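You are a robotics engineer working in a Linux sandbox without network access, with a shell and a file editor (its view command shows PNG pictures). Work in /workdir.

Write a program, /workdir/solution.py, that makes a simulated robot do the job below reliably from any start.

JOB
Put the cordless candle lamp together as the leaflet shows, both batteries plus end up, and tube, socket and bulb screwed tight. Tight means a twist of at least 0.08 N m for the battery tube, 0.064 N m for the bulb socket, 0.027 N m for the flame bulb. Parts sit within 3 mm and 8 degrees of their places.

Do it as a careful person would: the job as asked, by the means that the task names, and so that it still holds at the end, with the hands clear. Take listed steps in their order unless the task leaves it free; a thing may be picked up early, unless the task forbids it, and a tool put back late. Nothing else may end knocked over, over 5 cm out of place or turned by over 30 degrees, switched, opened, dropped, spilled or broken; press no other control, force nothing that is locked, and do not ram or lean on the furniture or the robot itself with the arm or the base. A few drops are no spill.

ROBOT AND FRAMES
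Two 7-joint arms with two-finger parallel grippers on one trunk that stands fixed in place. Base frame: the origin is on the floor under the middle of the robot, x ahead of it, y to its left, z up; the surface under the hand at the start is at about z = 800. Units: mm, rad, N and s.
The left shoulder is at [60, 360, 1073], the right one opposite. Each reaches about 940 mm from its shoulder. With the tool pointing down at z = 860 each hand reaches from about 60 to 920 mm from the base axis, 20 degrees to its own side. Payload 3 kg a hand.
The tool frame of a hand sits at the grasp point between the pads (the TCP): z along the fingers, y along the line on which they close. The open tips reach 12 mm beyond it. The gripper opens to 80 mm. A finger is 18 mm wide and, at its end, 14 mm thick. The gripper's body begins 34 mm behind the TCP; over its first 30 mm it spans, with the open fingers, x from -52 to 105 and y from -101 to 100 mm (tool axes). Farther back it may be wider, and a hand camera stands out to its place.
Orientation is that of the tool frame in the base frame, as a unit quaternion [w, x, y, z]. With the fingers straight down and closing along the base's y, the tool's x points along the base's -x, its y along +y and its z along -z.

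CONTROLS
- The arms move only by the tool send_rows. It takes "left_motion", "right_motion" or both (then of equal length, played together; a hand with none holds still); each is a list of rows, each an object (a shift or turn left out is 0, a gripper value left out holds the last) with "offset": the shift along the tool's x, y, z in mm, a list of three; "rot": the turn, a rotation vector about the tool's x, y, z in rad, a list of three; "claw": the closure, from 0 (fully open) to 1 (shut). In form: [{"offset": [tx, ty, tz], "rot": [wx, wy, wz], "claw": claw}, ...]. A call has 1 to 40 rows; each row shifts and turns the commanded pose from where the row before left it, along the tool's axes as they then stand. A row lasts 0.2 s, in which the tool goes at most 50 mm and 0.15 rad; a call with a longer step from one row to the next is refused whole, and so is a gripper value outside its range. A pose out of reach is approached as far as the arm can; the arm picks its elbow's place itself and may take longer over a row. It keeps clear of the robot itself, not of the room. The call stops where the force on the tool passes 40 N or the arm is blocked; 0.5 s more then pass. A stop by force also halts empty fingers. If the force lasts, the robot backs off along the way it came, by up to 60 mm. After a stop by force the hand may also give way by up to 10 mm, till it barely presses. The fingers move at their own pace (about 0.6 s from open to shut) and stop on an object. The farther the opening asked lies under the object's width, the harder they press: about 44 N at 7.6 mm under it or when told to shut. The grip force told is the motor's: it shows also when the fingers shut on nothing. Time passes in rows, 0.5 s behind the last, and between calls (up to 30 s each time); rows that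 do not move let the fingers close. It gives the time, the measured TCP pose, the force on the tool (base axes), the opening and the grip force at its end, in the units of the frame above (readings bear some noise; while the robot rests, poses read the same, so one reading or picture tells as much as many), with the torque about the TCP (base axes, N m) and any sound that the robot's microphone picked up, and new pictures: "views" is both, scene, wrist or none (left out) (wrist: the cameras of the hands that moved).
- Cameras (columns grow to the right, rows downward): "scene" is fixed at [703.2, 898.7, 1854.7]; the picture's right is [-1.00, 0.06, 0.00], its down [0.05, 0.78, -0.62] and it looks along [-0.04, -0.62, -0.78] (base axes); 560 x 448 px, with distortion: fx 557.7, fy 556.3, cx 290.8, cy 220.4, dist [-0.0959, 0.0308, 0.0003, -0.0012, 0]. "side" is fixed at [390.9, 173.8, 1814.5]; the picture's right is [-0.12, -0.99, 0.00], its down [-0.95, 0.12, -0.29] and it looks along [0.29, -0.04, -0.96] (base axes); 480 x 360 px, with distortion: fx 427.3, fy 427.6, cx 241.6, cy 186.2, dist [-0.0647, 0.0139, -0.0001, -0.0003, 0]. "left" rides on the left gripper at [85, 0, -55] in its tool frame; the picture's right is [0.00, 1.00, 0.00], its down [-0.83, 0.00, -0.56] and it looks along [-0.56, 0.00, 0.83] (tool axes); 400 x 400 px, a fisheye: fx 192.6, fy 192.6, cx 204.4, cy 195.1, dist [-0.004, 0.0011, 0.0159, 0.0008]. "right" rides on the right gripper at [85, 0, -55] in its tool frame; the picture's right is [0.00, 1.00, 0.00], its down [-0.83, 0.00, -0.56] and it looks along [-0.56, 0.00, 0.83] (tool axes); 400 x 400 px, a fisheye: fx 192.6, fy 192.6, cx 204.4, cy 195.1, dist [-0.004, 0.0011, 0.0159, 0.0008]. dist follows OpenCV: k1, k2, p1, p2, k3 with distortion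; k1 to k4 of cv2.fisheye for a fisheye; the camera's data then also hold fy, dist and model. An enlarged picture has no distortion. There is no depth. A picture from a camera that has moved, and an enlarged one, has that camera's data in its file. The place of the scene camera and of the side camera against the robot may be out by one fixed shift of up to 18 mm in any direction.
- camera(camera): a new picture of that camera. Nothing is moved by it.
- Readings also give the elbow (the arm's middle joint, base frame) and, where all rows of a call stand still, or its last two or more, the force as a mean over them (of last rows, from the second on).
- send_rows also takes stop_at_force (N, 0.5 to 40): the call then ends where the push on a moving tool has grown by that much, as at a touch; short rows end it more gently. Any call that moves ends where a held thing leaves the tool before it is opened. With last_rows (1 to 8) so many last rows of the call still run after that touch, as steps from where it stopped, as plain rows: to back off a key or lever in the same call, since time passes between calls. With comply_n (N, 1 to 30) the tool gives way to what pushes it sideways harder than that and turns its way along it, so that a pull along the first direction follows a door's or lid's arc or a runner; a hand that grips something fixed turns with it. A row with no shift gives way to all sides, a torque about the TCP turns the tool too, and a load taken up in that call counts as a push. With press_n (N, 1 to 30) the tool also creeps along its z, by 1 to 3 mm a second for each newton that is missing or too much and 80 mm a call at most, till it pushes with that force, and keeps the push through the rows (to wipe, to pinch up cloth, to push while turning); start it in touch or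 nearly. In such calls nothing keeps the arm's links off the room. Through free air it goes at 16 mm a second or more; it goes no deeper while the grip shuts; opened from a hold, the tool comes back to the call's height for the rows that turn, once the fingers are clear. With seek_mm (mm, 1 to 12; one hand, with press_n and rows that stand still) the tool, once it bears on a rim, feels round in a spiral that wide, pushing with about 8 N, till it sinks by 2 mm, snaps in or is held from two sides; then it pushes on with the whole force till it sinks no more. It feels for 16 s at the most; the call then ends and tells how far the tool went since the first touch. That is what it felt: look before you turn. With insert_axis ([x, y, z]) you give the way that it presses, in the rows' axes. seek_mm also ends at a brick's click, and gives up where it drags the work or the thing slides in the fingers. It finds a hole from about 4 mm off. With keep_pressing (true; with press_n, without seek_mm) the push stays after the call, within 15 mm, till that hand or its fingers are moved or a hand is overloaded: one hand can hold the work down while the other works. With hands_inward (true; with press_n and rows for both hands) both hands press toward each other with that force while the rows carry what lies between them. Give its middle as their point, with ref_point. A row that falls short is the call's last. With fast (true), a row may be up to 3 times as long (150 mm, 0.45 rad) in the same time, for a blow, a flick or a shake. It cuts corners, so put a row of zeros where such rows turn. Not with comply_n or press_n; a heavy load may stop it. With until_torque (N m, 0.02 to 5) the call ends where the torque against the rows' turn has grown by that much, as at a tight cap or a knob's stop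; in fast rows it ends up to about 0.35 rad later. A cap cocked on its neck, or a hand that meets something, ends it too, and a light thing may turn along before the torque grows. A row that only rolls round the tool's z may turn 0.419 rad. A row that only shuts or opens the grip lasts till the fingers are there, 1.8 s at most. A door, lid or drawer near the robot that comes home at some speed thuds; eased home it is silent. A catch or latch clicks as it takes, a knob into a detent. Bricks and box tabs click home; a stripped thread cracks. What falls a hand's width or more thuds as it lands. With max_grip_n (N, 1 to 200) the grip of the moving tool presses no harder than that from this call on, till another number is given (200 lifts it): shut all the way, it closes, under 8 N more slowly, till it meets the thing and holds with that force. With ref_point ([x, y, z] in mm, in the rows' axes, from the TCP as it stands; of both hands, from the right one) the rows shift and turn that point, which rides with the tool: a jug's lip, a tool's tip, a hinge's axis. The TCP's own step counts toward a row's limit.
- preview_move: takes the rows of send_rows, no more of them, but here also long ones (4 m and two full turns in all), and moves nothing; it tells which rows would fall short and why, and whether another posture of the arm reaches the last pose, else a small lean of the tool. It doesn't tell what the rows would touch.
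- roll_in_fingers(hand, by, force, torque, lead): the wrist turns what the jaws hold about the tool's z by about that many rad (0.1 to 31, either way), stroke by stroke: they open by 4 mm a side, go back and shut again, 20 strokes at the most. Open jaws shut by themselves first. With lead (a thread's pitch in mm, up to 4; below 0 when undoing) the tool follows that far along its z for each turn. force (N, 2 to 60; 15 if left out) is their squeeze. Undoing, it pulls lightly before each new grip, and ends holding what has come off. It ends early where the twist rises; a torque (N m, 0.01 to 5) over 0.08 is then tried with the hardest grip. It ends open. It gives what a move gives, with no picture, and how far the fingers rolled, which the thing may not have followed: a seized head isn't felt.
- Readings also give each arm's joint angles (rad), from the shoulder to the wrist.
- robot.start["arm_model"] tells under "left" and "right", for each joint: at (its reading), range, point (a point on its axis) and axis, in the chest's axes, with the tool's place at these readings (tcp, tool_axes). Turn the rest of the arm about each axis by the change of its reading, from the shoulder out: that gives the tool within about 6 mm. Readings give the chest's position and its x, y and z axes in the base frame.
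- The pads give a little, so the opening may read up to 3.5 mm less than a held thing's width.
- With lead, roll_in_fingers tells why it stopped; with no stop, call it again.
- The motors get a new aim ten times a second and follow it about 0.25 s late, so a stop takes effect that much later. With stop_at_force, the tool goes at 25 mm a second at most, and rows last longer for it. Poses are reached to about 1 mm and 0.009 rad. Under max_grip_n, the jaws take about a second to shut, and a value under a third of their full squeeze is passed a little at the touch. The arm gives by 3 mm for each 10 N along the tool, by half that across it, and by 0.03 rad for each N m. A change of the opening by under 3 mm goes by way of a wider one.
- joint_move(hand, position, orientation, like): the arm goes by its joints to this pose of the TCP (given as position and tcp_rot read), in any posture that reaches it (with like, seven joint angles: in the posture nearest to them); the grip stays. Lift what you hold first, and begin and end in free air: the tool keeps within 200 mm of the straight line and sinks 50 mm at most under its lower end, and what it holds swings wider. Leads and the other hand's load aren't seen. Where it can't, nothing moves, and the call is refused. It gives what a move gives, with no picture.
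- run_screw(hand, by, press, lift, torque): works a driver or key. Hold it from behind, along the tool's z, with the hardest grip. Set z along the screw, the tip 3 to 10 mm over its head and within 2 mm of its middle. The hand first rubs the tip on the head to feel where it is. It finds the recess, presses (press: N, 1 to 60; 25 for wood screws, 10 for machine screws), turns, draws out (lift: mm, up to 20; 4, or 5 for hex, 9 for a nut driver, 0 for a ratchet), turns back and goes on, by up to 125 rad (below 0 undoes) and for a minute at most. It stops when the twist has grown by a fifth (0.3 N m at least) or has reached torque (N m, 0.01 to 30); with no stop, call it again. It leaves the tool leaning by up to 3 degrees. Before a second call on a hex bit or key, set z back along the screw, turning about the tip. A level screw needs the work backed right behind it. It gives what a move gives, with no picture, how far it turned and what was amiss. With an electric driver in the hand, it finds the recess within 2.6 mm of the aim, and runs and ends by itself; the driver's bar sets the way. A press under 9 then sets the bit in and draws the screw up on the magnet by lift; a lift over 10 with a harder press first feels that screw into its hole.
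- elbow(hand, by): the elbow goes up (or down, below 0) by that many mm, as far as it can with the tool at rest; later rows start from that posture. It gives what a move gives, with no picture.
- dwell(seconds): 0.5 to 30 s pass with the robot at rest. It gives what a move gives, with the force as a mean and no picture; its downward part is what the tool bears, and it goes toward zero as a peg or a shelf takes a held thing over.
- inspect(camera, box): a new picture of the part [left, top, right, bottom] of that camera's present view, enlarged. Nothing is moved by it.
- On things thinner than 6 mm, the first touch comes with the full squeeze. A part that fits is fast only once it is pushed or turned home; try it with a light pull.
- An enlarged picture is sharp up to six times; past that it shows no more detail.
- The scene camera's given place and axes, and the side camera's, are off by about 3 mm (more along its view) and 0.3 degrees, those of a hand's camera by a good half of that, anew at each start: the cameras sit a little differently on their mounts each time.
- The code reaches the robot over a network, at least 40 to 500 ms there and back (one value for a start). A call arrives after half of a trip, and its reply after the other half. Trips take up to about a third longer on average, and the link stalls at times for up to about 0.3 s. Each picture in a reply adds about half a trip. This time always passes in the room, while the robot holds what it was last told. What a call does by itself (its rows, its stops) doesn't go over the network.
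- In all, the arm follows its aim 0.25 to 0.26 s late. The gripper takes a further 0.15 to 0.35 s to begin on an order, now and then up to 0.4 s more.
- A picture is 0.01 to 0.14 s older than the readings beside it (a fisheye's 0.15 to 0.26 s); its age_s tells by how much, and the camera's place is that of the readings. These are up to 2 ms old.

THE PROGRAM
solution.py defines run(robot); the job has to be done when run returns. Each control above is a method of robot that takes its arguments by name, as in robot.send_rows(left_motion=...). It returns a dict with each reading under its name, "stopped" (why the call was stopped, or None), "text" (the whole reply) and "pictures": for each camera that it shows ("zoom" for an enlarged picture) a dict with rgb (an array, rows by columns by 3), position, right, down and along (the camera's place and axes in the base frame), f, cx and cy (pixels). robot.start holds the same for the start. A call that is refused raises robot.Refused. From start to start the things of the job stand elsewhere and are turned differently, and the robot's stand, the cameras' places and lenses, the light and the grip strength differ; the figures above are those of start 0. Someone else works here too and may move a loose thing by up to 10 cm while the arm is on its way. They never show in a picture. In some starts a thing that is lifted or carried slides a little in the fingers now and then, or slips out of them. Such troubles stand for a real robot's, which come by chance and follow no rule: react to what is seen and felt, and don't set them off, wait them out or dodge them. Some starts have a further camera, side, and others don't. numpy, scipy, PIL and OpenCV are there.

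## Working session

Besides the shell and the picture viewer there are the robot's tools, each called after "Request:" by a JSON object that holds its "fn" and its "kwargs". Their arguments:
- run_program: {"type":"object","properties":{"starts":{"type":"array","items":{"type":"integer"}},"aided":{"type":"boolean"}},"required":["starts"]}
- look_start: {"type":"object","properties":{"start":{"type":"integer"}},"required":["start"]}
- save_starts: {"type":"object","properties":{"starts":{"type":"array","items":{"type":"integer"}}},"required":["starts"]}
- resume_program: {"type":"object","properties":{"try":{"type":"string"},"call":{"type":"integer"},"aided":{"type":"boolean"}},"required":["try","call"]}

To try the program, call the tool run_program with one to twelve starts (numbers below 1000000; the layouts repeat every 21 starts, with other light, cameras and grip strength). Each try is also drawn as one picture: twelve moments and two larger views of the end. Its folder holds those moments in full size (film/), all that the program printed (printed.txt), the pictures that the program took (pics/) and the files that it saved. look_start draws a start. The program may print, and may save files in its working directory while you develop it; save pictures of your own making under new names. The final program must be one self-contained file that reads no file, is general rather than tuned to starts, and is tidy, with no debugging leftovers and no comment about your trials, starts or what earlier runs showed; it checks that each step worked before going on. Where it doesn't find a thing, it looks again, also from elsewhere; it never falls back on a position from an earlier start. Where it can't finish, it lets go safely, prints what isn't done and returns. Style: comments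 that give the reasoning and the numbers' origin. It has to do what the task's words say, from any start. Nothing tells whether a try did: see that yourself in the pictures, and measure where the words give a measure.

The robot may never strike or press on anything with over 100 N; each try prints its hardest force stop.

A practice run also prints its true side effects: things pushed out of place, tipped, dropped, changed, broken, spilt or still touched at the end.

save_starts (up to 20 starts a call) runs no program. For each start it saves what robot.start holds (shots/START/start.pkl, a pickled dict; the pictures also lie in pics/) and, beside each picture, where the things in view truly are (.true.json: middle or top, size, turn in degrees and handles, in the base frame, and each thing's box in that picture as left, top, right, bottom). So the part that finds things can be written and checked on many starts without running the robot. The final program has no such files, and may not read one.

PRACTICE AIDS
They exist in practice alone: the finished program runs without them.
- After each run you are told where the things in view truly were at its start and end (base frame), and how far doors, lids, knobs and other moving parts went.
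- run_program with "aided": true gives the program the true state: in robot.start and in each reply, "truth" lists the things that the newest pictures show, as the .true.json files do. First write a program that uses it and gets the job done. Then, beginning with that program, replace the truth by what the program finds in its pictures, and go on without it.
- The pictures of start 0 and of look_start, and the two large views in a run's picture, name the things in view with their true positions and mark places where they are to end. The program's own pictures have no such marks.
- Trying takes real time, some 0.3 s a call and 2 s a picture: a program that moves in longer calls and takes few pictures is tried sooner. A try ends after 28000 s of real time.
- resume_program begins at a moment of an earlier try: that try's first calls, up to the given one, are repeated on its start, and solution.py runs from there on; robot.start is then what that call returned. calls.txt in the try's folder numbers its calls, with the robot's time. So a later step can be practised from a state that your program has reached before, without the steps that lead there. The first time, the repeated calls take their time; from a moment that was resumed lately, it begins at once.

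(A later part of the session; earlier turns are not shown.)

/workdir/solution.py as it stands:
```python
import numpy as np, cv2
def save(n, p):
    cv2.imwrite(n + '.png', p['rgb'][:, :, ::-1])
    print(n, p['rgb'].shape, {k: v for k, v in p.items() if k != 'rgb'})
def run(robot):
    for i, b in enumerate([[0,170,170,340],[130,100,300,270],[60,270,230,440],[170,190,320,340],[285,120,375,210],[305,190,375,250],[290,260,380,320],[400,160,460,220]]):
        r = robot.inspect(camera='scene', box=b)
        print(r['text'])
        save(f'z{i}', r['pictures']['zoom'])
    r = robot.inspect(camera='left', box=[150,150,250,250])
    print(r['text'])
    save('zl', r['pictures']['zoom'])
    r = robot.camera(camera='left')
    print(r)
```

Request:
{"fn": "run_program", "kwargs": {"starts": [7], "aided": true}}

```text
start 7: the program ran to its end; ended at 7 s after 10 calls; force stops 0; side effects: none; picture: runs/002_start7/film.png
truly, at the start (base frame, mm): weighted lamp foot middle [810.0, -84.0, 820.0], turned 115.0 degrees; battery middle [709.0, -246.0, 825.0], turned -114.0 degrees; battery middle [667.0, -31.0, 825.0], turned -77.0 degrees; candle sleeve middle [907.0, -116.0, 848.0], turned 17.0 degrees; holly ring middle [707.0, 43.0, 808.0], turned 12.0 degrees; battery tube middle [869.0, -213.0, 860.0], turned -43.0 degrees; bulb socket middle [755.0, 113.0, 811.0], turned 96.0 degrees; flame bulb middle [680.0, -285.0, 829.0], turned -154.0 degrees; drilled parts block middle [780.0, -300.0, 810.0], turned -90.0 degrees
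truly, at the end (base frame, mm): weighted lamp foot middle [810.0, -84.0, 820.0], turned 115.0 degrees; battery middle [709.0, -246.0, 825.0], turned -114.0 degrees; battery middle [667.0, -31.0, 825.0], turned -77.0 degrees; candle sleeve middle [907.0, -116.0, 848.0], turned 17.0 degrees; holly ring middle [707.0, 43.0, 808.0], turned 12.0 degrees; battery tube middle [869.0, -213.0, 860.0], turned -43.0 degrees; bulb socket middle [755.0, 113.0, 811.0], turned 96.0 degrees; flame bulb middle [680.0, -285.0, 829.0], turned -154.0 degrees; drilled parts block middle [780.0, -300.0, 810.0], turned -90.0 degrees
 'taken', 'taken': '', 'truth': [{'name': 'weighted lamp foot', 'centre': [810.0, -84.0, 820.0], 'size': [94.0, 94.0, 40.0], 'yaw': 115.0, 'tilt': 0, 'foot_top_z': [800.0, 840.0]}, {'name': 'battery', 'centre': [709.0, -246.0, 825.0], 'size': [14.0, 14.0, 50.0], 'yaw': -114.0, 'tilt': 0, 'foot_top_z': [800.0, 850.0]}, {'name': 'battery', 'centre': [667.0, -31.0, 825.0], 'size': [14.0, 14.0, 50.0], 'yaw': -77.0, 'tilt': 0, 'foot_top_z': [800.0, 850.0]}, {'name': 'candle sleeve', 'centre': [907.0, -116.0, 848.0], 'size': [25.0, 25.0, 96.0], 'yaw': 17.0, 'tilt': 0, 'foot_top_z': [800.0, 896.0]}, {'name': 'holly ring', 'centre': [707.0, 43.0, 808.0], 'size': [52.0, 52.0, 16.0], 'yaw': 12.0, 'tilt': 0, 'foot_top_z': [800.0, 816.0]}, {'name': 'battery tube', 'centre': [869.0, -213.0, 860.0], 'size': [32.0, 32.0, 120.0], 'yaw': -43.0, 'tilt': 0, 'foot_top_z': [800.0, 920.0]}, {'name': 'bulb socket', 'centre': [755.0, 113.0, 811.0], 'size': [26.0, 26.0, 22.0], 'yaw': 96.0, 'tilt': 0, 'foot_top_z': [800.0, 822.0]}, {'name': 'flame bulb', 'centre': [680.0, -285.0, 829.0], 'size': [21.0, 21.0, 59.0], 'yaw': -154.0, 'tilt': 0, 'foot_top_z': [800.0, 859.0]}, {'name': 'drilled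 parts block', 'centre': [780.0, -300.0, 810.0], 'size': [200.0, 60.0, 20.0], 'yaw': -90.0, 'tilt': 0, 'foot_top_z': [800.0, 820.0]}], 'pictures': {'left': {'position': array([ 410.2,  208.6, 1119.6]), 'right': array([ 1.4e-03,  1.0e+00, -6.0e-04]), 'down': array([ 8.272e-01, -8.000e-04,  5.619e-01]), 'along': array([ 0.5619, -0.0013, -0.8272]), 'f': 192.6, 'cx': 204.4, 'cy': 195.1, 'fy': 192.6, 'dist': array([-0.004 ,  0.0011,  0.0159,  0.0008]), 'model': 'fisheye', 'age_s': 0.189, 'rgb': array([[[1, 1, 2],
        [1, 0, 1],
        [0, 0, 0],
        ...,
        [0, 0, 0],
        [0, 0, 0],
        [0, 0, 0]],

       [[1, 0, 1],
        [0, 0, 0],
        [0, 0, 0],
        ...,
        [1, 1, 0],
        [0, 0, 0],
        [0, 0, 0]],

       [[0, 0, 0],
        [0, 0, 0],
        [0, 0, 0],
        ...,
        [0, 0, 0],
        [0, 0, 0],
        [0, 0, 0]],

       ...,

       [[1, 2, 1],
        [1, 1, 0],
        [1, 1, 1],
        ...,
        [0, 0, 0],
        [0, 0, 0],
        [0, 0, 1]],

       [[0, 0, 0],
        [0, 0, 0],
        [1, 0, 0],
        ...,
        [0, 1, 0],
        [0, 0, 0],
        [0, 1, 0]],

       [[0, 0, 0],
        [1, 0, 0],
        [0, 0, 0],
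        ...,
        [0, 0, 0],
        [0, 0, 0],
        [0, 0, 0]]], shape=(400, 400, 3), dtype=uint8)}}}
```

```bash
cd /workdir; ls -R runs/002_start7 | head -60; head -c 3000 runs/002_start7/printed.txt; cat runs/002_start7/calls.txt
```

```text
runs/002_start7:
calls.txt
film
film.png
pics
printed.txt
solution.py
z0.png
z1.png
z2.png
z3.png
z4.png
z5.png
z6.png
z7.png
zl.png

runs/002_start7/film:
00_0s.png
01_0s.png
02_0s.png
03_6s.png
04_6s.png
05_6s.png
06_6s.png
07_6s.png
08_6s.png
09_7s.png
10_7s.png
11_7s.png

runs/002_start7/pics:
000_left.json
000_left.png
000_right.json
000_right.png
000_scene.json
000_scene.png
000_side.json
000_side.png
001_zoom.json
001_zoom.png
002_zoom.json
002_zoom.png
003_zoom.json
003_zoom.png
004_zoom.json
004_zoom.png
005_zoom.json
005_zoom.png
006_zoom.json
006_zoom.png
007_zoom.json
007_zoom.png
008_zoom.json
008_zoom.png
009_zoom.json
009_zoom.png
011_left.json
011_left.png
2.54 times; it has an f, cx and cy of its own
z0 (445, 560, 3) {'position': array([ 429.8,  624.5, 1525.5]), 'right': array([-0.823, -0.568,  0.   ]), 'down': array([-0.3765,  0.5456, -0.7487]), 'along': array([ 0.4253, -0.6162, -0.6629]), 'f': 1388.9, 'cx': 772.0, 'cy': 131.7, 'age_s': 0.128}
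2.58 times; it has an f, cx and cy of its own
z1 (445, 560, 3) {'position': array([ 429.8,  624.5, 1525.5]), 'right': array([-0.823, -0.568,  0.   ]), 'down': array([-0.3765,  0.5456, -0.7487]), 'along': array([ 0.4253, -0.6162, -0.6629]), 'f': 1411.8, 'cx': 478.1, 'cy': 315.9, 'age_s': 0.128}
2.52 times; it has an f, cx and cy of its own
z2 (445, 560, 3) {'position': array([ 429.8,  624.5, 1525.5]), 'right': array([-0.823, -0.568,  0.   ]), 'down': array([-0.3765,  0.5456, -0.7487]), 'along': array([ 0.4253, -0.6162, -0.6629]), 'f': 1375.3, 'cx': 655.5, 'cy': -125.4, 'age_s': 0.132}
2.94 times; it has an f, cx and cy of its own
z3 (445, 560, 3) {'position': array([ 429.8,  624.5, 1525.5]), 'right': array([-0.823, -0.568,  0.   ]), 'down': array([-0.3765,  0.5456, -0.7487]), 'along': array([ 0.4253, -0.6162, -0.6629]), 'f': 1605.5, 'cx': 415.7, 'cy': 89.9, 'age_s': 0.119}
4.90 times; it has an f, cx and cy of its own
z4 (445, 560, 3) {'position': array([ 429.8,  624.5, 1525.5]), 'right': array([-0.823, -0.568,  0.   ]), 'down': array([-0.3765,  0.5456, -0.7487]), 'along': array([ 0.4253, -0.6162, -0.6629]), 'f': 2678.8, 'cx': 86.4, 'cy': 496.5, 'age_s': 0.136}
7.39 times; it has an f, cx and cy of its own
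z5 (445, 560, 3) {'position': array([ 429.8,  624.5, 1525.5]), 'right': array([-0.823, -0.568,  0.   ]), 'down': array([-0.3765,  0.5456, -0.7487]), 'along': array([ 0.4253, -0.6162, -0.6629]), 'f': 4035.4, 'cx': -84.7, 'cy': 225.5, 'age_s': 0.112}
6.18 times; it has an f, cx and cy of its own
z6 (445, 560, 3) {'position': array([ 429.8,  624.5, 1525.5]), 'right': array([-0.823, -0.568,  0.   ]), 'down': array([-0.3765,  0.5456, -0.7487]), 'along': array([ 0.4253, -0.6162, -0.6629]), 'f': 3377.2, 'cx': 4.7, 'cy': -210.4, 'age_s': 0.123}
7.32 times; it has an f, cx and cy of its own
z7 (445, 560, 3) {'position': array([ 429.8,  624.5, 1525.5]), 'right': array([-0.823, -0.568,  0.   ]), 'down': array([-0.3765,  0.5456, -0.7487]), 'along': array([ 0.4253, -0.6162, -0.6629]), 'f': 4001.1, 'cx': -748.5, 'cy': 448.5, 'age_s': 0.12}
3.79 times; it has an f, cx and cy of its own
zl (400, 400, 3) {'position': array([ 410.2,  208.6, 1119.6]), 'right': array([ 1.4e-03,  1.0e+00, -7.0e-04]), 'down': array([ 8.272e-01, -8.000e-04,  5.619e-01]), 'along': array([ 0.5619, -0.0013, -0.8272]), 'f': 730.7, 'cx': 218.5, 'cy': 179.3, 'age_s': 0.199}
{'stopped': None, 'text': 'taken', 'taken': '', 'truth': [{'name': 'weighted lamp foot', 'centre': [810.0, -84.0, 820.0], 'size': [94.0, 94.0, 40.0], 'yaw': 115.0, 'tilt': 0, 'foot_top_z': [800.0, 840.0]}, {'name': 'battery', 'centre': [709.0, -246.0, 825.0], 'size': [14.0, 14.0, 50.0], 'yaw': -114.0, 'tilt': 0, 'foot_top_z': [800.1 0.2 s inspect
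2 0.8 s inspect
3 1.5 s inspect
4 2.3 s inspect
5 3.0 s inspect
6 3.6 s inspect
7 4.3 s inspect
8 4.9 s inspect
9 5.6 s inspect
10 6.2 s camera
```

```bash
cd /workdir; cat > tmp/tile.py <<'E'
import sys, cv2, numpy as np
def tile(files, out, cols=2, size=None):
    ims=[cv2.imread(f) if isinstance(f,str) else f for f in files]
    if size: ims=[cv2.resize(i,None,fx=size/max(i.shape[:2]),fy=size/max(i.shape[:2]),interpolation=cv2.INTER_AREA if size<max(i.shape[:2]) else cv2.INTER_CUBIC) for i in ims]
    h=max(i.shape[0] for i in ims); w=max(i.shape[1] for i in ims)
    rows=(len(ims)+cols-1)//cols
    S=np.zeros((rows*h,cols*w,3),np.uint8)
    for k,i in enumerate(ims):
        S[k//cols*h:k//cols*h+i.shape[0],k%cols*w:k%cols*w+i.shape[1]]=i
    cv2.imwrite(out,S)
if __name__=='__main__':
    tile(sys.argv[4:],sys.argv[1],int(sys.argv[2]),int(sys.argv[3]) or None)
E
python3 tmp/tile.py tmp/a.png 2 750 runs/002_start7/z[0-3].png; python3 tmp/tile.py tmp/b.png 2 0 runs/002_start7/z[4-7].png
```

```text
(no output)
```

View /workdir/tmp/a.png

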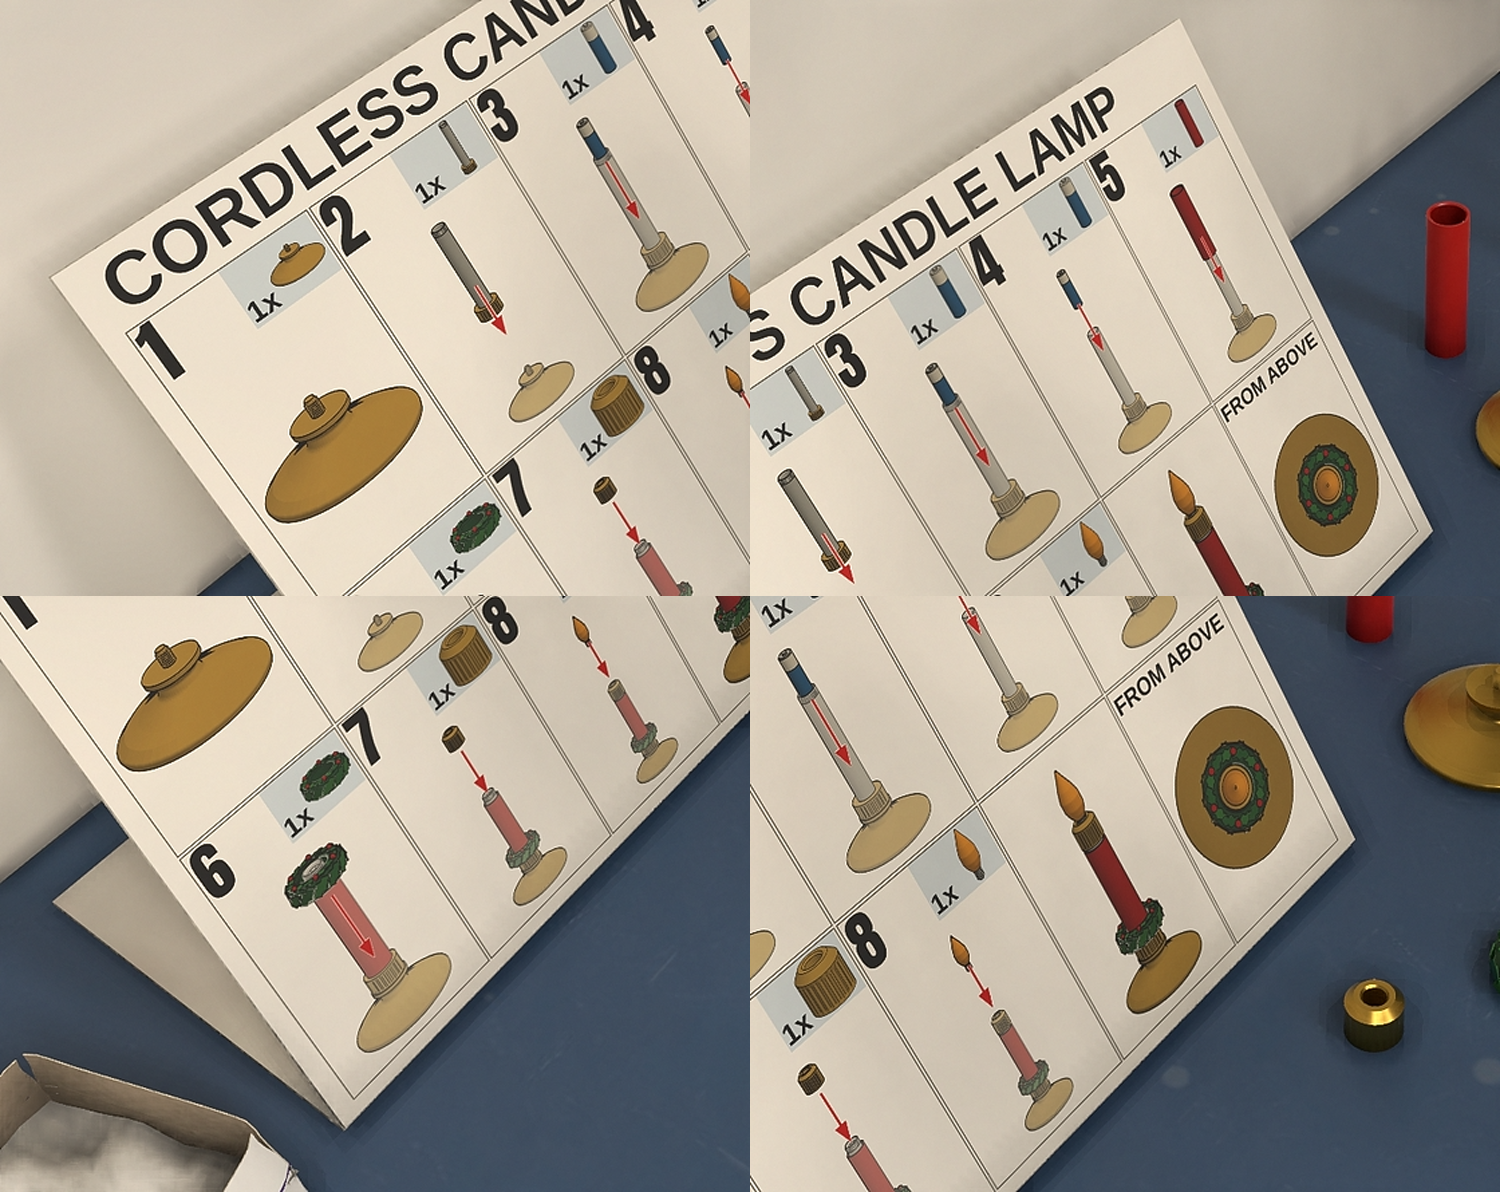

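View /workdir/tmp/b.png

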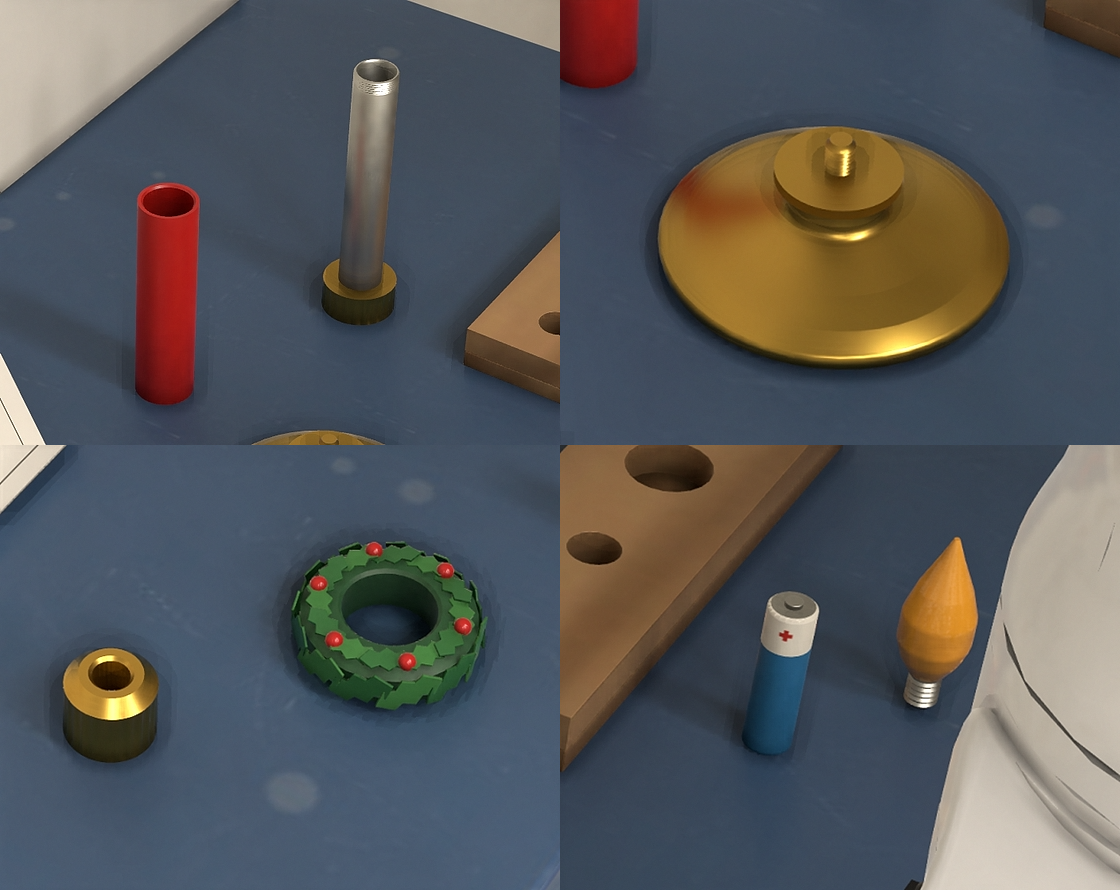

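```bash
mkdir -p /workdir/dev; cd /workdir; cat > dev/xlib.py <<'E'
import numpy as np, cv2, pickle, time
from scipy.spatial.transform import Rotation as Rot
np.set_printoptions(precision=2, suppress=True, linewidth=200)
def q2R(q): return Rot.from_quat([q[1],q[2],q[3],q[0]]).as_matrix()
def down(yaw): return Rot.from_rotvec([0,0,yaw]).as_matrix()@np.diag([-1.,1,-1])
PICS={}
def save(n,p):
    cv2.imwrite(n+'.png',p['rgb'][:,:,::-1]); PICS[n]=p
    pickle.dump(p,open(n+'.pkl','wb'))
def project(p,X):
    d=np.atleast_2d(X)-p['position']; x=d@p['right']; y=d@p['down']; z=d@p['along']
    if p.get('model')=='fisheye':
        r=np.hypot(x,y)+1e-9; t=np.arctan2(r,z); k=p['dist']; td=t*(1+k[0]*t**2+k[1]*t**4+k[2]*t**6+k[3]*t**8)
        return np.c_[p['cx']+p['f']*td*x/r,p['cy']+p['fy']*td*y/r]
    x=x/z;y=y/z
    if p.get('model')=='radial':
        k=p['dist']; r2=x*x+y*y; g=1+k[0]*r2+k[1]*r2**2+k[4]*r2**3
        x,y=x*g+2*k[2]*x*y+k[3]*(r2+2*x*x),y*g+k[2]*(r2+2*y*y)+2*k[3]*x*y
    return np.c_[p['cx']+p['f']*x,p['cy']+p.get('fy',p['f'])*y]
class Arm:
    def __init__(s,robot,side):
        s.robot=robot; s.side=side; s.up(robot.start)
    def up(s,r,show=None):
        k=s.side; s.r=r
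        if k+'_position' in r:
            s.p=np.array(r[k+'_position']); s.R=q2R(r[k+'_tcp_rot']); s.f=np.array(r[k+'_force']); s.t=np.array(r[k+'_ft_torque']); s.w=r[k+'_grip_width']; s.q=np.array(r[k+'_joint angles']); s.g=r[k+'_gripper_force']
        if show is not None:
            rv=Rot.from_matrix(s.R@np.diag([-1.,1,-1])).as_rotvec()
            extra=[l for l in r['text'].split('\n') if not l.startswith(('left_','right_','chest','clock'))]
            print(f"[{show}] t={r.get('clock')} p={s.p} rv={np.round(rv,3).tolist()} F={s.f} T={np.round(s.t,3).tolist()} w={s.w} g={s.g} stop={r['stopped']} {extra}")
        return r
    def rows(s,p,R,step=40,turn=0.14,claw=None,p0=None,R0=None):
        p0=s.p if p0 is None else p0; R0=s.R if R0 is None else R0
        rv=Rot.from_matrix(R0.T@R).as_rotvec(); d=np.array(p)-p0
        n=int(max(1,np.ceil(np.linalg.norm(d)/step),np.ceil(np.linalg.norm(rv)/turn)))
        rows=[]
        for i in range(n):
            Ri=R0@Rot.from_rotvec(rv*i/n).as_matrix()
            row={'offset':(Ri.T@d/n).tolist(),'rot':(rv/n).tolist()}
            if claw is not None: row['claw']=claw
            rows.append(row)
        return rows
    def send(s,rows,show='',**kw):
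        return s.up(s.robot.send_rows(**{s.side+'_motion':rows},**kw),show)
    def go(s,p,R=None,step=40,claw=None,show='go',**kw):
        R=s.R if R is None else R
        return s.send(s.rows(p,R,step,claw=claw),show+f' {np.array(p)}',**kw)
    def grip(s,w,**kw):
        return s.send([{'claw':float(np.clip(1-w/80,0,1))}],f'grip {w}',**kw)
    def cam(s):
        return dict(position=s.p+s.R@[85,0,-55],right=s.R@[0,1,0],down=s.R@[-.8268,0,-.5625],along=s.R@[-.5625,0,.8268],f=192.6,fy=192.6,cx=204.4,cy=195.1,dist=[-0.004,0.0011,0.0159,0.0008],model='fisheye')
    def zoom(s,name,X,half):
        c=s.cam(); u,v=project(c,X)[0]; h=half/np.linalg.norm(np.array(X)-c['position'])*192.6
        r=s.robot.inspect(camera=s.side,box=[int(u-h),int(v-h),int(u+h),int(v+h)]); save(name,r['pictures']['zoom']); return r
def fixed_zoom(robot,cam,name,X,half):
    c=FIX[cam]; u,v=project(c,X)[0]; h=half/np.linalg.norm(np.array(X)-c['position'])*c['f']
    r=robot.inspect(camera=cam,box=[int(u-h),int(v-h),int(u+h),int(v+h)]); save(name,r['pictures']['zoom']); return r
FIX={}
def setup(robot):
    for c in('scene','side'):
        FIX[c]=robot.start['pictures'][c] if c in robot.start.get('pictures',{}) else robot.camera(camera=c)['pictures'][c]
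    return Arm(robot,'left'),Arm(robot,'right')
def truth(r,name): return [t for t in r.get('truth',[]) if name in t['name']]
def showtruth(r,*names):
    for t in r.get('truth',[]):
        if any(n in t['name'] for n in names): print('     TRUE',{k:v for k,v in t.items() if k not in('size','box')})
E
cat > dev/x1.py <<'E'
def run(robot):
    L,R=setup(robot)
    L.go([450,350,1150])
    foot=np.array(truth(robot.start,'foot')[0]['centre']); tube=np.array(truth(robot.start,'tube')[0]['centre'])
    R.go([600,-100,1000],down(0)); print(R.r['text'])
    fixed_zoom(robot,'scene','hand0',R.p+[0,0,60],130)
    R.go([600,-100,1000],down(0.9)); fixed_zoom(robot,'scene','hand1',R.p+[0,0,60],130)
    R.go([600,-100,1000],down(-0.7)); fixed_zoom(robot,'scene','hand2',R.p+[0,0,60],130)
    R.go([tube[0],tube[1],1000],down(0),views='wrist'); save('w0',R.r['pictures']['right'])
    R.go([tube[0],tube[1],950],down(0),claw=0.5,views='wrist'); save('w1',R.r['pictures']['right'])
    R.zoom('t0',[tube[0],tube[1],920],25)
    R.zoom('t1',[tube[0],tube[1],870],70)
    R.go([tube[0],tube[1],910],down(0),step=20)
    R.grip(0,max_grip_n=25)
    R.send([{}]*5,'rest')
    R.go([tube[0],tube[1],970],down(0),step=20,views='wrist');save('w2',R.r['pictures']['right']); showtruth(R.r,'tube')
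    R.up(robot.dwell(seconds=2),'dwell')
    R.go([foot[0],foot[1],970],down(0),views='both');save('w3',R.r['pictures']['right']); showtruth(R.r,'tube','foot')
    R.go([foot[0],foot[1],958],down(0),views='both');showtruth(R.r,'tube','foot')
    R.zoom('t2',[foot[0],foot[1],840],40)
    fixed_zoom(robot,'scene','s0',[foot[0],foot[1],850],60)
    R.go([foot[0],foot[1],935],down(0),step=2,stop_at_force=4,views='both');showtruth(R.r,'tube','foot')
    fixed_zoom(robot,'scene','s1',[foot[0],foot[1],850],60)
E
cat dev/xlib.py dev/x1.py > solution.py
```

```text
(no output)
```

Request:
{"fn": "run_program", "kwargs": {"starts": [7], "aided": true}}

```text
start 7: the program ran to its end; ended at 36 s after 22 calls; force stops 0; side effects: none; picture: runs/003_start7/film.png
truly, at the start (base frame, mm): weighted lamp foot middle [810.0, -84.0, 820.0], turned 115.0 degrees; battery middle [709.0, -246.0, 825.0], turned -114.0 degrees; battery middle [667.0, -31.0, 825.0], turned -77.0 degrees; candle sleeve middle [907.0, -116.0, 848.0], turned 17.0 degrees; holly ring middle [707.0, 43.0, 808.0], turned 12.0 degrees; battery tube middle [869.0, -213.0, 860.0], turned -43.0 degrees; bulb socket middle [755.0, 113.0, 811.0], turned 96.0 degrees; flame bulb middle [680.0, -285.0, 829.0], turned -154.0 degrees; drilled parts block middle [780.0, -300.0, 810.0], turned -90.0 degrees
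truly, at the end (base frame, mm): weighted lamp foot middle [810.0, -84.0, 820.0], turned 115.0 degrees; battery middle [709.0, -246.0, 825.0], turned -114.0 degrees; battery middle [667.0, -31.0, 825.0], turned -77.0 degrees; candle sleeve middle [907.0, -116.0, 848.0], turned 17.0 degrees; holly ring middle [707.0, 43.0, 808.0], turned 12.0 degrees; battery tube middle [869.0, -213.0, 860.0], turned -43.0 degrees; bulb socket middle [755.0, 113.0, 811.0], turned 96.0 degrees; flame bulb middle [680.0, -285.0, 829.0], turned -154.0 degrees; drilled parts block middle [780.0, -300.0, 810.0], turned -90.0 degrees; leaflet middle [920.0, 234.0, 933.0], turned -90.0 degrees
 2: the arm is stretched; short by 18.0 mm and 0.017 rad)', "right joints allow a turn about the tool's z of: [1.745, -3.84]"]
[grip 0] t=20.7 p=[ 843.6 -203.7  979.5] rv=[0.0, -0.004, -0.054] F=[-0.5 -0.3 -0.2] T=[-0.02, 0.0, -0.05] w=0.0 g=18.3 stop=None ["right joints allow a turn about the tool's z of: [1.745, -3.84]"]
[rest] t=22.6 p=[ 843.6 -203.7  979.4] rv=[0.0, -0.004, -0.054] F=[-0.3 -0.6 -0.3] T=[-0.02, 0.02, 0.0] w=0.0 g=17.9 stop=None ["right joints allow a turn about the tool's z of: [1.745, -3.84]"]
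[go [ 869. -213.  970.]] t=23.7 p=[ 844.2 -204.4  978.4] rv=[0.0, -0.004, -0.054] F=[-0.2  0.5 -0.7] T=[0.02, -0.02, 0.0] w=0.0 g=18.0 stop=None ['right hand out of reach, approached as far as the arm can: row 1 (row 1: the arm is stretched; short by 13.0 mm and 0.017 rad)', "right joints allow a turn about the tool's z of: [1.92, -3.84]"]
     TRUE {'name': 'battery tube', 'centre': [869.0, -213.0, 860.0], 'yaw': -43.0, 'tilt': 0, 'foot_top_z': [800.0, 920.0]}
[dwell] t=26.9 p=[ 844.3 -204.6  978.3] rv=[0.0, -0.004, -0.054] F=[ 0.6 -0.4 -0.2] T=[-0.02, -0.01, -0.03] w=0.0 g=18.5 stop=None []
[go [810. -84. 970.]] t=28.6 p=[810.  -84.2 969.6] rv=[-0.004, -0.002, 0.0] F=[ 0.9 -1.  -0.2] T=[0.07, 0.0, 0.01] w=0.0 g=17.6 stop=None ["right joints allow a turn about the tool's z of: [1.745, -4.014]"]
     TRUE {'name': 'weighted lamp foot', 'centre': [810.0, -84.0, 820.0], 'yaw': 115.0, 'tilt': 0, 'foot_top_z': [800.0, 840.0]}
     TRUE {'name': 'battery tube', 'centre': [869.0, -213.0, 860.0], 'yaw': -43.0, 'tilt': 0, 'foot_top_z': [800.0, 920.0]}
[go [810. -84. 958.]] t=30.1 p=[809.4 -84.4 958.8] rv=[0.006, 0.004, 0.002] F=[ 0.2  0.  -0.4] T=[-0.02, 0.0, -0.01] w=0.0 g=17.8 stop=None ["right joints allow a turn about the tool's z of: [1.745, -4.014]"]
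     TRUE {'name': 'weighted lamp foot', 'centre': [810.0, -84.0, 820.0], 'yaw': 115.0, 'tilt': 0, 'foot_top_z': [800.0, 840.0]}
     TRUE {'name': 'battery tube', 'centre': [869.0, -213.0, 860.0], 'yaw': -43.0, 'tilt': 0, 'foot_top_z': [800.0, 920.0]}
[go [810. -84. 935.]] t=35.1 p=[810.4 -84.3 935.1] rv=[0.0, 0.0, 0.002] F=[ 0.2  0.6 -0.2] T=[0.0, -0.03, -0.03] w=0.0 g=18.1 stop=None ["right joints allow a turn about the tool's z of: [1.745, -4.014]"]
     TRUE {'name': 'weighted lamp foot', 'centre': [810.0, -84.0, 820.0], 'yaw': 115.0, 'tilt': 0, 'foot_top_z': [800.0, 840.0]}
     TRUE {'name': 'battery tube', 'centre': [869.0, -213.0, 860.0], 'yaw': -43.0, 'tilt': 0, 'foot_top_z': [800.0, 920.0]}
```

```bash
cd /workdir; head -40 runs/003_start7/printed.txt | cut -c1-420; cd runs/003_start7; python3 ../../tmp/tile.py ../../tmp/a.png 3 0 hand0.png hand1.png hand2.png w0.png w1.png w3.png
```

```text
[go [ 450  350 1150]] t=1.8 p=[ 449.9  349.9 1150.1] rv=[-0.004, -0.002, -0.002] F=[-0.1 -0.4 -1.2] T=[0.07, -0.01, 0.02] w=79.6 g=0.1 stop=None ["left joints allow a turn about the tool's z of: [4.712, -3.142]"]
[go [ 600 -100 1000]] t=4.0 p=[ 600.8  -99.2 1000.6] rv=[-0.002, 0.002, -0.002] F=[ 0.3 -0.1 -0.4] T=[-0.01, -0.04, 0.0] w=80.0 g=0.1 stop=None ["right joints allow a turn about the tool's z of: [1.571, -4.712]"]
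clock: 4.0
left_position: [449.8, 349.6, 1150.6]
left_tcp_rot: [0.0, 0.001, 1.0, 0.0]
left_force: [-0.8, -0.4, 0.2]
left_ft_torque: [-0.02, -0.01, 0.0]
left_grip_width: 79.6
left_gripper_force: 0.1
left_joint angles: [0.084, -0.534, -0.047, 2.391, -0.026, 1.283, 0.049]
left_elbow: [-27.9, 368.8, 1384.4]
right_position: [600.8, -99.2, 1000.6]
right_tcp_rot: [-0.001, 0.001, 1.0, -0.001]
right_force: [0.3, -0.1, -0.4]
right_ft_torque: [-0.01, -0.04, 0.0]
right_grip_width: 80.0
right_gripper_force: 0.1
right_joint angles: [0.232, 0.234, 0.23, 1.957, -0.066, 0.96, 0.496]
right_elbow: [203.0, -307.0, 1361.1]
right joints allow a turn about the tool's z of: [1.571, -4.712]
chest position: [-0.1, -0.4, 1073.0]
chest axes: [[1.0, 0.0001, 0.0003], [-0.0001, 1.0, 0.0002], [-0.0003, -0.0002, 1.0]]
[go [ 600 -100 1000]] t=7.0 p=[ 599.4 -100.7  999.5] rv=[0.0, 0.002, 0.904] F=[-0.5  0.9 -0.2] T=[0.01, -0.02, 0.03] w=80.0 g=0.1 stop=None ["right joints allow a turn about the tool's z of: [2.443, -3.316]"]
[go [ 600 -100 1000]] t=11.0 p=[600.2 -99.3 999.5] rv=[0.002, 0.0, -0.707] F=[-0.2  0.  -0.7] T=[0.04, -0.03, 0.02] w=80.0 g=0.1 stop=None ["right joints allow a turn about the tool's z of: [0.873, -5.411]"]
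[go [ 869. -213. 1000.]] t=14.5 p=[ 839.2 -199.3 1000.5] rv=[0.0, -0.006, -0.072] F=[-1.   0.4  0.3] T=[0.04, -0.02, 0.0] w=80.0 g=0.0 stop=None ['right hand out of reach, approached as far as the arm can: row 8 (row 8: the arm is stretched; short by 33.0 mm and 0.07 rad)', "right joints allow a turn about the tool's z of: [1.745, -4.014]"]
[go [ 869. -213.  950.]] t=16.5 p=[ 840.5 -200.8  996. ] rv=[0.0, -0.006, -0.072] F=[ 0.4  0.1 -0.4] T=[-0.02, -0.01, 0.01] w=39.9 g=0.1 stop=None ['right hand out of reach, approached as far as the arm can: row 1 (row 1: the arm is stretched; short by 26.0 mm and 0.035 rad)', "right joints allow a turn about the tool's z of: [1.745, -4.014]"]
[go [ 869. -213.  910.]] t=19.2 p=[ 843.4 -203.7  979. ] rv=[0.0, -0.002, -0.054] F=[ 0.5  0.8 -0.5] T=[-0.04, 0.02, 0.01] w=39.9 g=0.0 stop=None ['right hand out of reach, approached as far as the arm can: row 2 (row 2: the arm is stretched; short by 18.0 mm and 0.017 rad)', "right joints allow a turn about the tool's z of: [1.745, -3.84]"]
[grip 0] t=20.7 p=[ 843.6 -203.7  979.5] rv=[0.0, -0.004, -0.054] F=[-0.5 -0.3 -0.2] T=[-0.02, 0.0, -0.05] w=0.0 g=18.3 stop=None ["right joints allow a turn about the tool's z of: [1.745, -3.84]"]
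[rest] t=22.6 p=[ 843.6 -203.7  979.4] rv=[0.0, -0.004, -0.054] F=[-0.3 -0.6 -0.3] T=[-0.02, 0.02, 0.0] w=0.0 g=17.9 stop=None ["right joints allow a turn about the tool's z of: [1.745, -3.84]"]
[go [ 869. -213.  970.]] t=23.7 p=[ 844.2 -204.4  978.4] rv=[0.0, -0.004, -0.054] F=[-0.2  0.5 -0.7] T=[0.02, -0.02, 0.0] w=0.0 g=18.0 stop=None ['right hand out of reach, approached as far as the arm can: row 1 (row 1: the arm is stretched; short by 13.0 mm and 0.017 rad)', "right joints allow a turn about the tool's z of: [1.92, -3.84]"]
     TRUE {'name': 'battery tube', 'centre': [869.0, -213.0, 860.0], 'yaw': -43.0, 'tilt': 0, 'foot_top_z': [800.0, 920.0]}
[dwell] t=26.9 p=[ 844.3 -204.6  978.3] rv=[0.0, -0.004, -0.054] F=[ 0.6 -0.4 -0.2] T=[-0.02, -0.01, -0.03] w=0.0 g=18.5 stop=None []
[go [810. -84. 970.]] t=28.6 p=[810.  -84.2 969.6] rv=[-0.004, -0.002, 0.0] F=[ 0.9 -1.  -0.2] T=[0.07, 0.0, 0.01] w=0.0 g=17.6 stop=None ["right joints allow a turn about the tool's z of: [1.745, -4.014]"]
     TRUE {'name': 'weighted lamp foot', 'centre': [810.0, -84.0, 820.0], 'yaw': 115.0, 'tilt': 0, 'foot_top_z': [800.0, 840.0]}
     TRUE {'name': 'battery tube', 'centre': [869.0, -213.0, 860.0], 'yaw': -43.0, 'tilt': 0, 'foot_top_z': [800.0, 920.0]}
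[go [810. -84. 958.]] t=30.1 p=[809.4 -84.4 958.8] rv=[0.006, 0.004, 0.002] F=[ 0.2  0.  -0.4] T=[-0.02, 0.0, -0.01] w=0.0 g=17.8 stop=None ["right joints allow a turn about the tool's z of: [1.745, -4.014]"]
     TRUE {'name': 'weighted lamp foot', 'centre': [810.0, -84.0, 820.0], 'yaw': 115.0, 'tilt': 0, 'foot_top_z': [800.0, 840.0]}
     TRUE {'name': 'battery tube', 'centre': [869.0, -213.0, 860.0], 'yaw': -43.0, 'tilt': 0, 'foot_top_z': [800.0, 920.0]}
[go [810. -84. 935.]] t=35.1 p=[810.4 -84.3 935.1] rv=[0.0, 0.0, 0.002] F=[ 0.2  0.6 -0.2] T=[0.0, -0.03, -0.03] w=0.0 g=18.1 stop=None ["right joints allow a turn about the tool's z of: [1.745, -4.014]"]
     TRUE {'name': 'weighted lamp foot', 'centre': [810.0, -84.0, 820.0], 'yaw': 115.0, 'tilt': 0, 'foot_top_z': [800.0, 840.0]}
```

View /workdir/tmp/a.png

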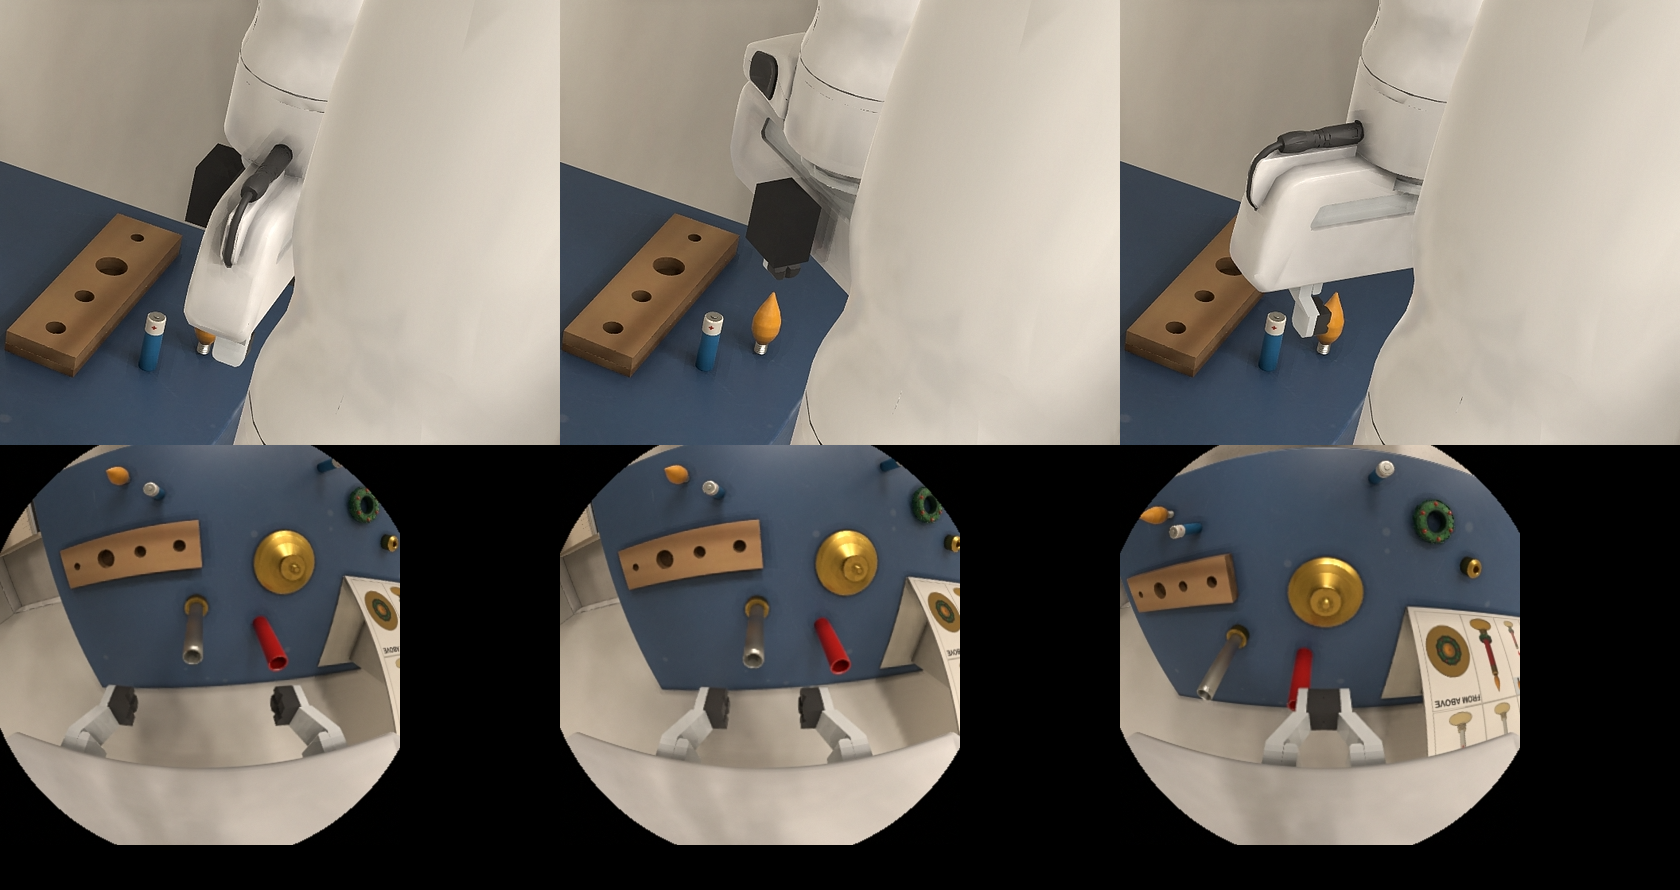

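```bash
cd /workdir; cat >> dev/xlib.py <<'E'
def look_R(dirn):
    # tool frame whose camera looks along dirn, camera side up
    a=np.array(dirn,float); a/=np.linalg.norm(a); r=np.cross([0,0,1.],a); r/=np.linalg.norm(r); d=np.cross(a,r)
    C=np.c_[[0,1,0],[-.8268,0,-.5625],[-.5625,0,.8268]]
    return Rot.from_matrix(np.c_[r,d,a]@C.T).as_matrix()
def lean(yaw,tilt):
    return down(yaw)@Rot.from_rotvec([0,-tilt,0]).as_matrix()
E
sed -i "s/extra=\[l for l in r\['text'\].split('\\\\n') if not l.startswith(('left_','right_','chest','clock'))\]/extra=[l for l in r['text'].split('\\\\n') if not l.startswith(('left_','right_','chest','clock')) and 'joints allow' not in l]/" dev/xlib.py; grep -n "extra=" dev/xlib.py
cat > dev/x1.py <<'E'
def run(robot):
    L,R=setup(robot)
    foot=np.array(truth(robot.start,'foot')[0]['centre']); tube=np.array(truth(robot.start,'tube')[0]['centre'])
    L.go([450,400,1150])
    R.go([tube[0],tube[1],1000],down(0),claw=0.5,views='wrist'); save('w0',R.r['pictures']['right'])
    R.zoom('pad0',R.p+R.R@[0,20,0],18)
    R.go([tube[0],tube[1],950],down(0),claw=0.5,views='wrist'); save('w1',R.r['pictures']['right'])
    R.zoom('t0',[tube[0],tube[1],920],25)
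    R.go([tube[0],tube[1],910],down(0),step=20)
    R.send([{}]*10,'rest')
    R.grip(0,max_grip_n=25)
    R.send([{}]*10,'rest')
    R.go([tube[0],tube[1],1040],down(0),step=20,views='wrist');save('w2',R.r['pictures']['right']); showtruth(R.r,'tube')
    R.zoom('t1',R.p,30)
    R.up(robot.dwell(seconds=2),'dwell')
    R.go([foot[0],foot[1],1040],down(0),views='both');save('w3',R.r['pictures']['right']); showtruth(R.r,'tube','foot')
    R.go([foot[0],foot[1],958],down(0),views='both');showtruth(R.r,'tube','foot')
    R.zoom('t2',[foot[0],foot[1],840],40)
    L.go([520,170,930],lean(-0.95,1.0),views='wrist'); save('l0',L.r['pictures']['left'])
    L.zoom('s0',[foot[0],foot[1],850],50)
    R.go([foot[0],foot[1],935],down(0),step=2,stop_at_force=4,views='both');showtruth(R.r,'tube','foot')
    L.zoom('s1',[foot[0],foot[1],850],50)
E
cat dev/xlib.py dev/x1.py > solution.py
```

```text
29:            extra=[l for l in r['text'].split('\n') if not l.startswith(('left_','right_','chest','clock')) and 'joints allow' not in l]
```

Request:
{"fn": "run_program", "kwargs": {"starts": [5], "aided": true}}

```text
start 5: the program ran to its end; ended at 29 s after 19 calls; force stops 0; side effects: lamp tube is still touched; picture: runs/004_start5/film.png
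truly, at the start (base frame, mm): weighted lamp foot middle [694.0, -80.0, 820.0], turned 140.0 degrees; battery middle [606.0, -380.0, 825.0], turned 35.0 degrees; battery middle [757.0, -235.0, 825.0], turned 28.0 degrees; candle sleeve middle [598.0, -8.0, 848.0], turned -86.0 degrees; holly ring middle [582.0, -133.0, 808.0], turned -93.0 degrees; battery tube middle [578.0, 98.0, 860.0], turned -167.0 degrees; bulb socket middle [641.0, 187.0, 811.0], turned 104.0 degrees; flame bulb middle [596.0, -207.0, 829.0], turned 53.0 degrees; leaflet middle [787.0, 229.0, 933.0], turned -88.0 degrees; drilled parts block middle [680.0, -300.0, 810.0], turned -90.0 degrees; top wrapping sideboard drawer middle [674.0, 250.0, 630.0], slid to 0.0 (shut 0.0, open 308.0)
truly, at the end (base frame, mm): weighted lamp foot middle [694.0, -80.0, 820.0], turned 140.0 degrees; battery middle [606.0, -380.0, 825.0], turned 35.0 degrees; battery middle [757.0, -235.0, 825.0], turned 28.0 degrees; candle sleeve middle [598.0, -8.0, 848.0], turned -86.0 degrees; holly ring middle [582.0, -133.0, 808.0], turned -93.0 degrees; battery tube middle [694.0, -80.0, 894.0], turned -166.0 degrees; bulb socket middle [641.0, 187.0, 811.0], turned 104.0 degrees; flame bulb middle [596.0, -207.0, 829.0], turned 53.0 degrees; drilled parts block middle [680.0, -300.0, 810.0], turned -90.0 degrees; leaflet middle [787.0, 229.0, 933.0], turned -88.0 degrees; top wrapping sideboard drawer middle [674.0, 250.0, 630.0], slid to 0.0 (shut 0.0, open 308.0)
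truly, parts that move: top wrapping sideboard drawer slides from 0 (shut) to 308 (open) mm: 0 at the start, 0 to 0 on the way, 0 at the end
909. ] rv=[0.0, 0.0, 0.0] F=[ 0.4  0.2 -0.8] T=[0.02, 0.01, 0.01] w=39.7 g=0.1 stop=None []
[rest] t=10.2 p=[578.   98.2 909.1] rv=[0.0, 0.0, 0.0] F=[-0.2  1.2  0.3] T=[0.0, -0.02, 0.0] w=39.7 g=0.0 stop=None []
[grip 0] t=12.2 p=[578.   98.3 909.1] rv=[0.0, 0.0, 0.0] F=[ 0.   0.2 -0.8] T=[-0.01, -0.01, 0.01] w=18.3 g=24.1 stop=None []
[rest] t=14.8 p=[578.   98.3 909.1] rv=[0.0, 0.0, 0.0] F=[0.7 0.1 0.4] T=[0.02, 0.02, 0.01] w=18.3 g=23.7 stop=None []
[go [ 578.   98. 1040.]] t=16.8 p=[ 576.9   97.8 1039.7] rv=[0.0, 0.0, 0.0] F=[-0.1 -0.3 -2. ] T=[-0.03, 0.01, 0.0] w=18.3 g=23.8 stop=None []
     TRUE {'name': 'battery tube', 'centre': [577.0, 98.0, 991.0], 'yaw': -166.0, 'tilt': 0, 'foot_top_z': [930.0, 1051.0]}
[dwell] t=19.6 p=[ 577.    97.7 1039.3] rv=[0.0, 0.0, 0.0] F=[ 0.3  0.2 -0.8] T=[-0.01, 0.02, 0.0] w=18.3 g=23.8 stop=None []
[go [ 694.  -80. 1040.]] t=21.4 p=[ 694.4  -79.4 1040. ] rv=[0.002, 0.0, 0.0] F=[-1.4  0.3 -0.1] T=[-0.03, -0.03, 0.0] w=18.3 g=23.4 stop=None []
     TRUE {'name': 'weighted lamp foot', 'centre': [694.0, -80.0, 820.0], 'yaw': 140.0, 'tilt': 0, 'foot_top_z': [800.0, 840.0]}
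     TRUE {'name': 'battery tube', 'centre': [695.0, -79.0, 991.0], 'yaw': -166.0, 'tilt': 0, 'foot_top_z': [931.0, 1051.0]}
[go [694. -80. 958.]] t=22.7 p=[694.4 -80.8 957.6] rv=[0.0, -0.002, 0.0] F=[-0.3  1.  -0.6] T=[-0.02, -0.01, -0.02] w=18.3 g=23.9 stop=None []
     TRUE {'name': 'weighted lamp foot', 'centre': [694.0, -80.0, 820.0], 'yaw': 140.0, 'tilt': 0, 'foot_top_z': [800.0, 840.0]}
     TRUE {'name': 'battery tube', 'centre': [694.0, -81.0, 909.0], 'yaw': -166.0, 'tilt': 0, 'foot_top_z': [849.0, 969.0]}
[go [520 170 930]] t=26.0 p=[518.6 170.1 930. ] rv=[-0.469, -0.918, -0.866] F=[-0.7 -0.1  0.7] T=[0.03, -0.01, 0.04] w=80.0 g=0.0 stop=None []
[go [694. -80. 935.]] t=28.7 p=[694.  -79.7 942.9] rv=[0.0, 0.0, 0.0] F=[-0.6  0.1  0.3] T=[-0.02, 0.01, 0.01] w=18.3 g=24.3 stop=stopped in row 9 (right hand): the force on the tool changed by as much as was asked; the commanded pose now lies on the row's line, as far along as the tool got ["stopped in row 9 (right hand): the force on the tool changed by as much as was asked; the commanded pose now lies on the row's line, as far along as the tool got"]
     TRUE {'name': 'weighted lamp foot', 'centre': [694.0, -80.0, 820.0], 'yaw': 140.0, 'tilt': 0, 'foot_top_z': [800.0, 840.0]}
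     TRUE {'name': 'battery tube', 'centre': [694.0, -80.0, 894.0], 'yaw': -166.0, 'tilt': 0, 'foot_top_z': [834.0, 954.0]}
```

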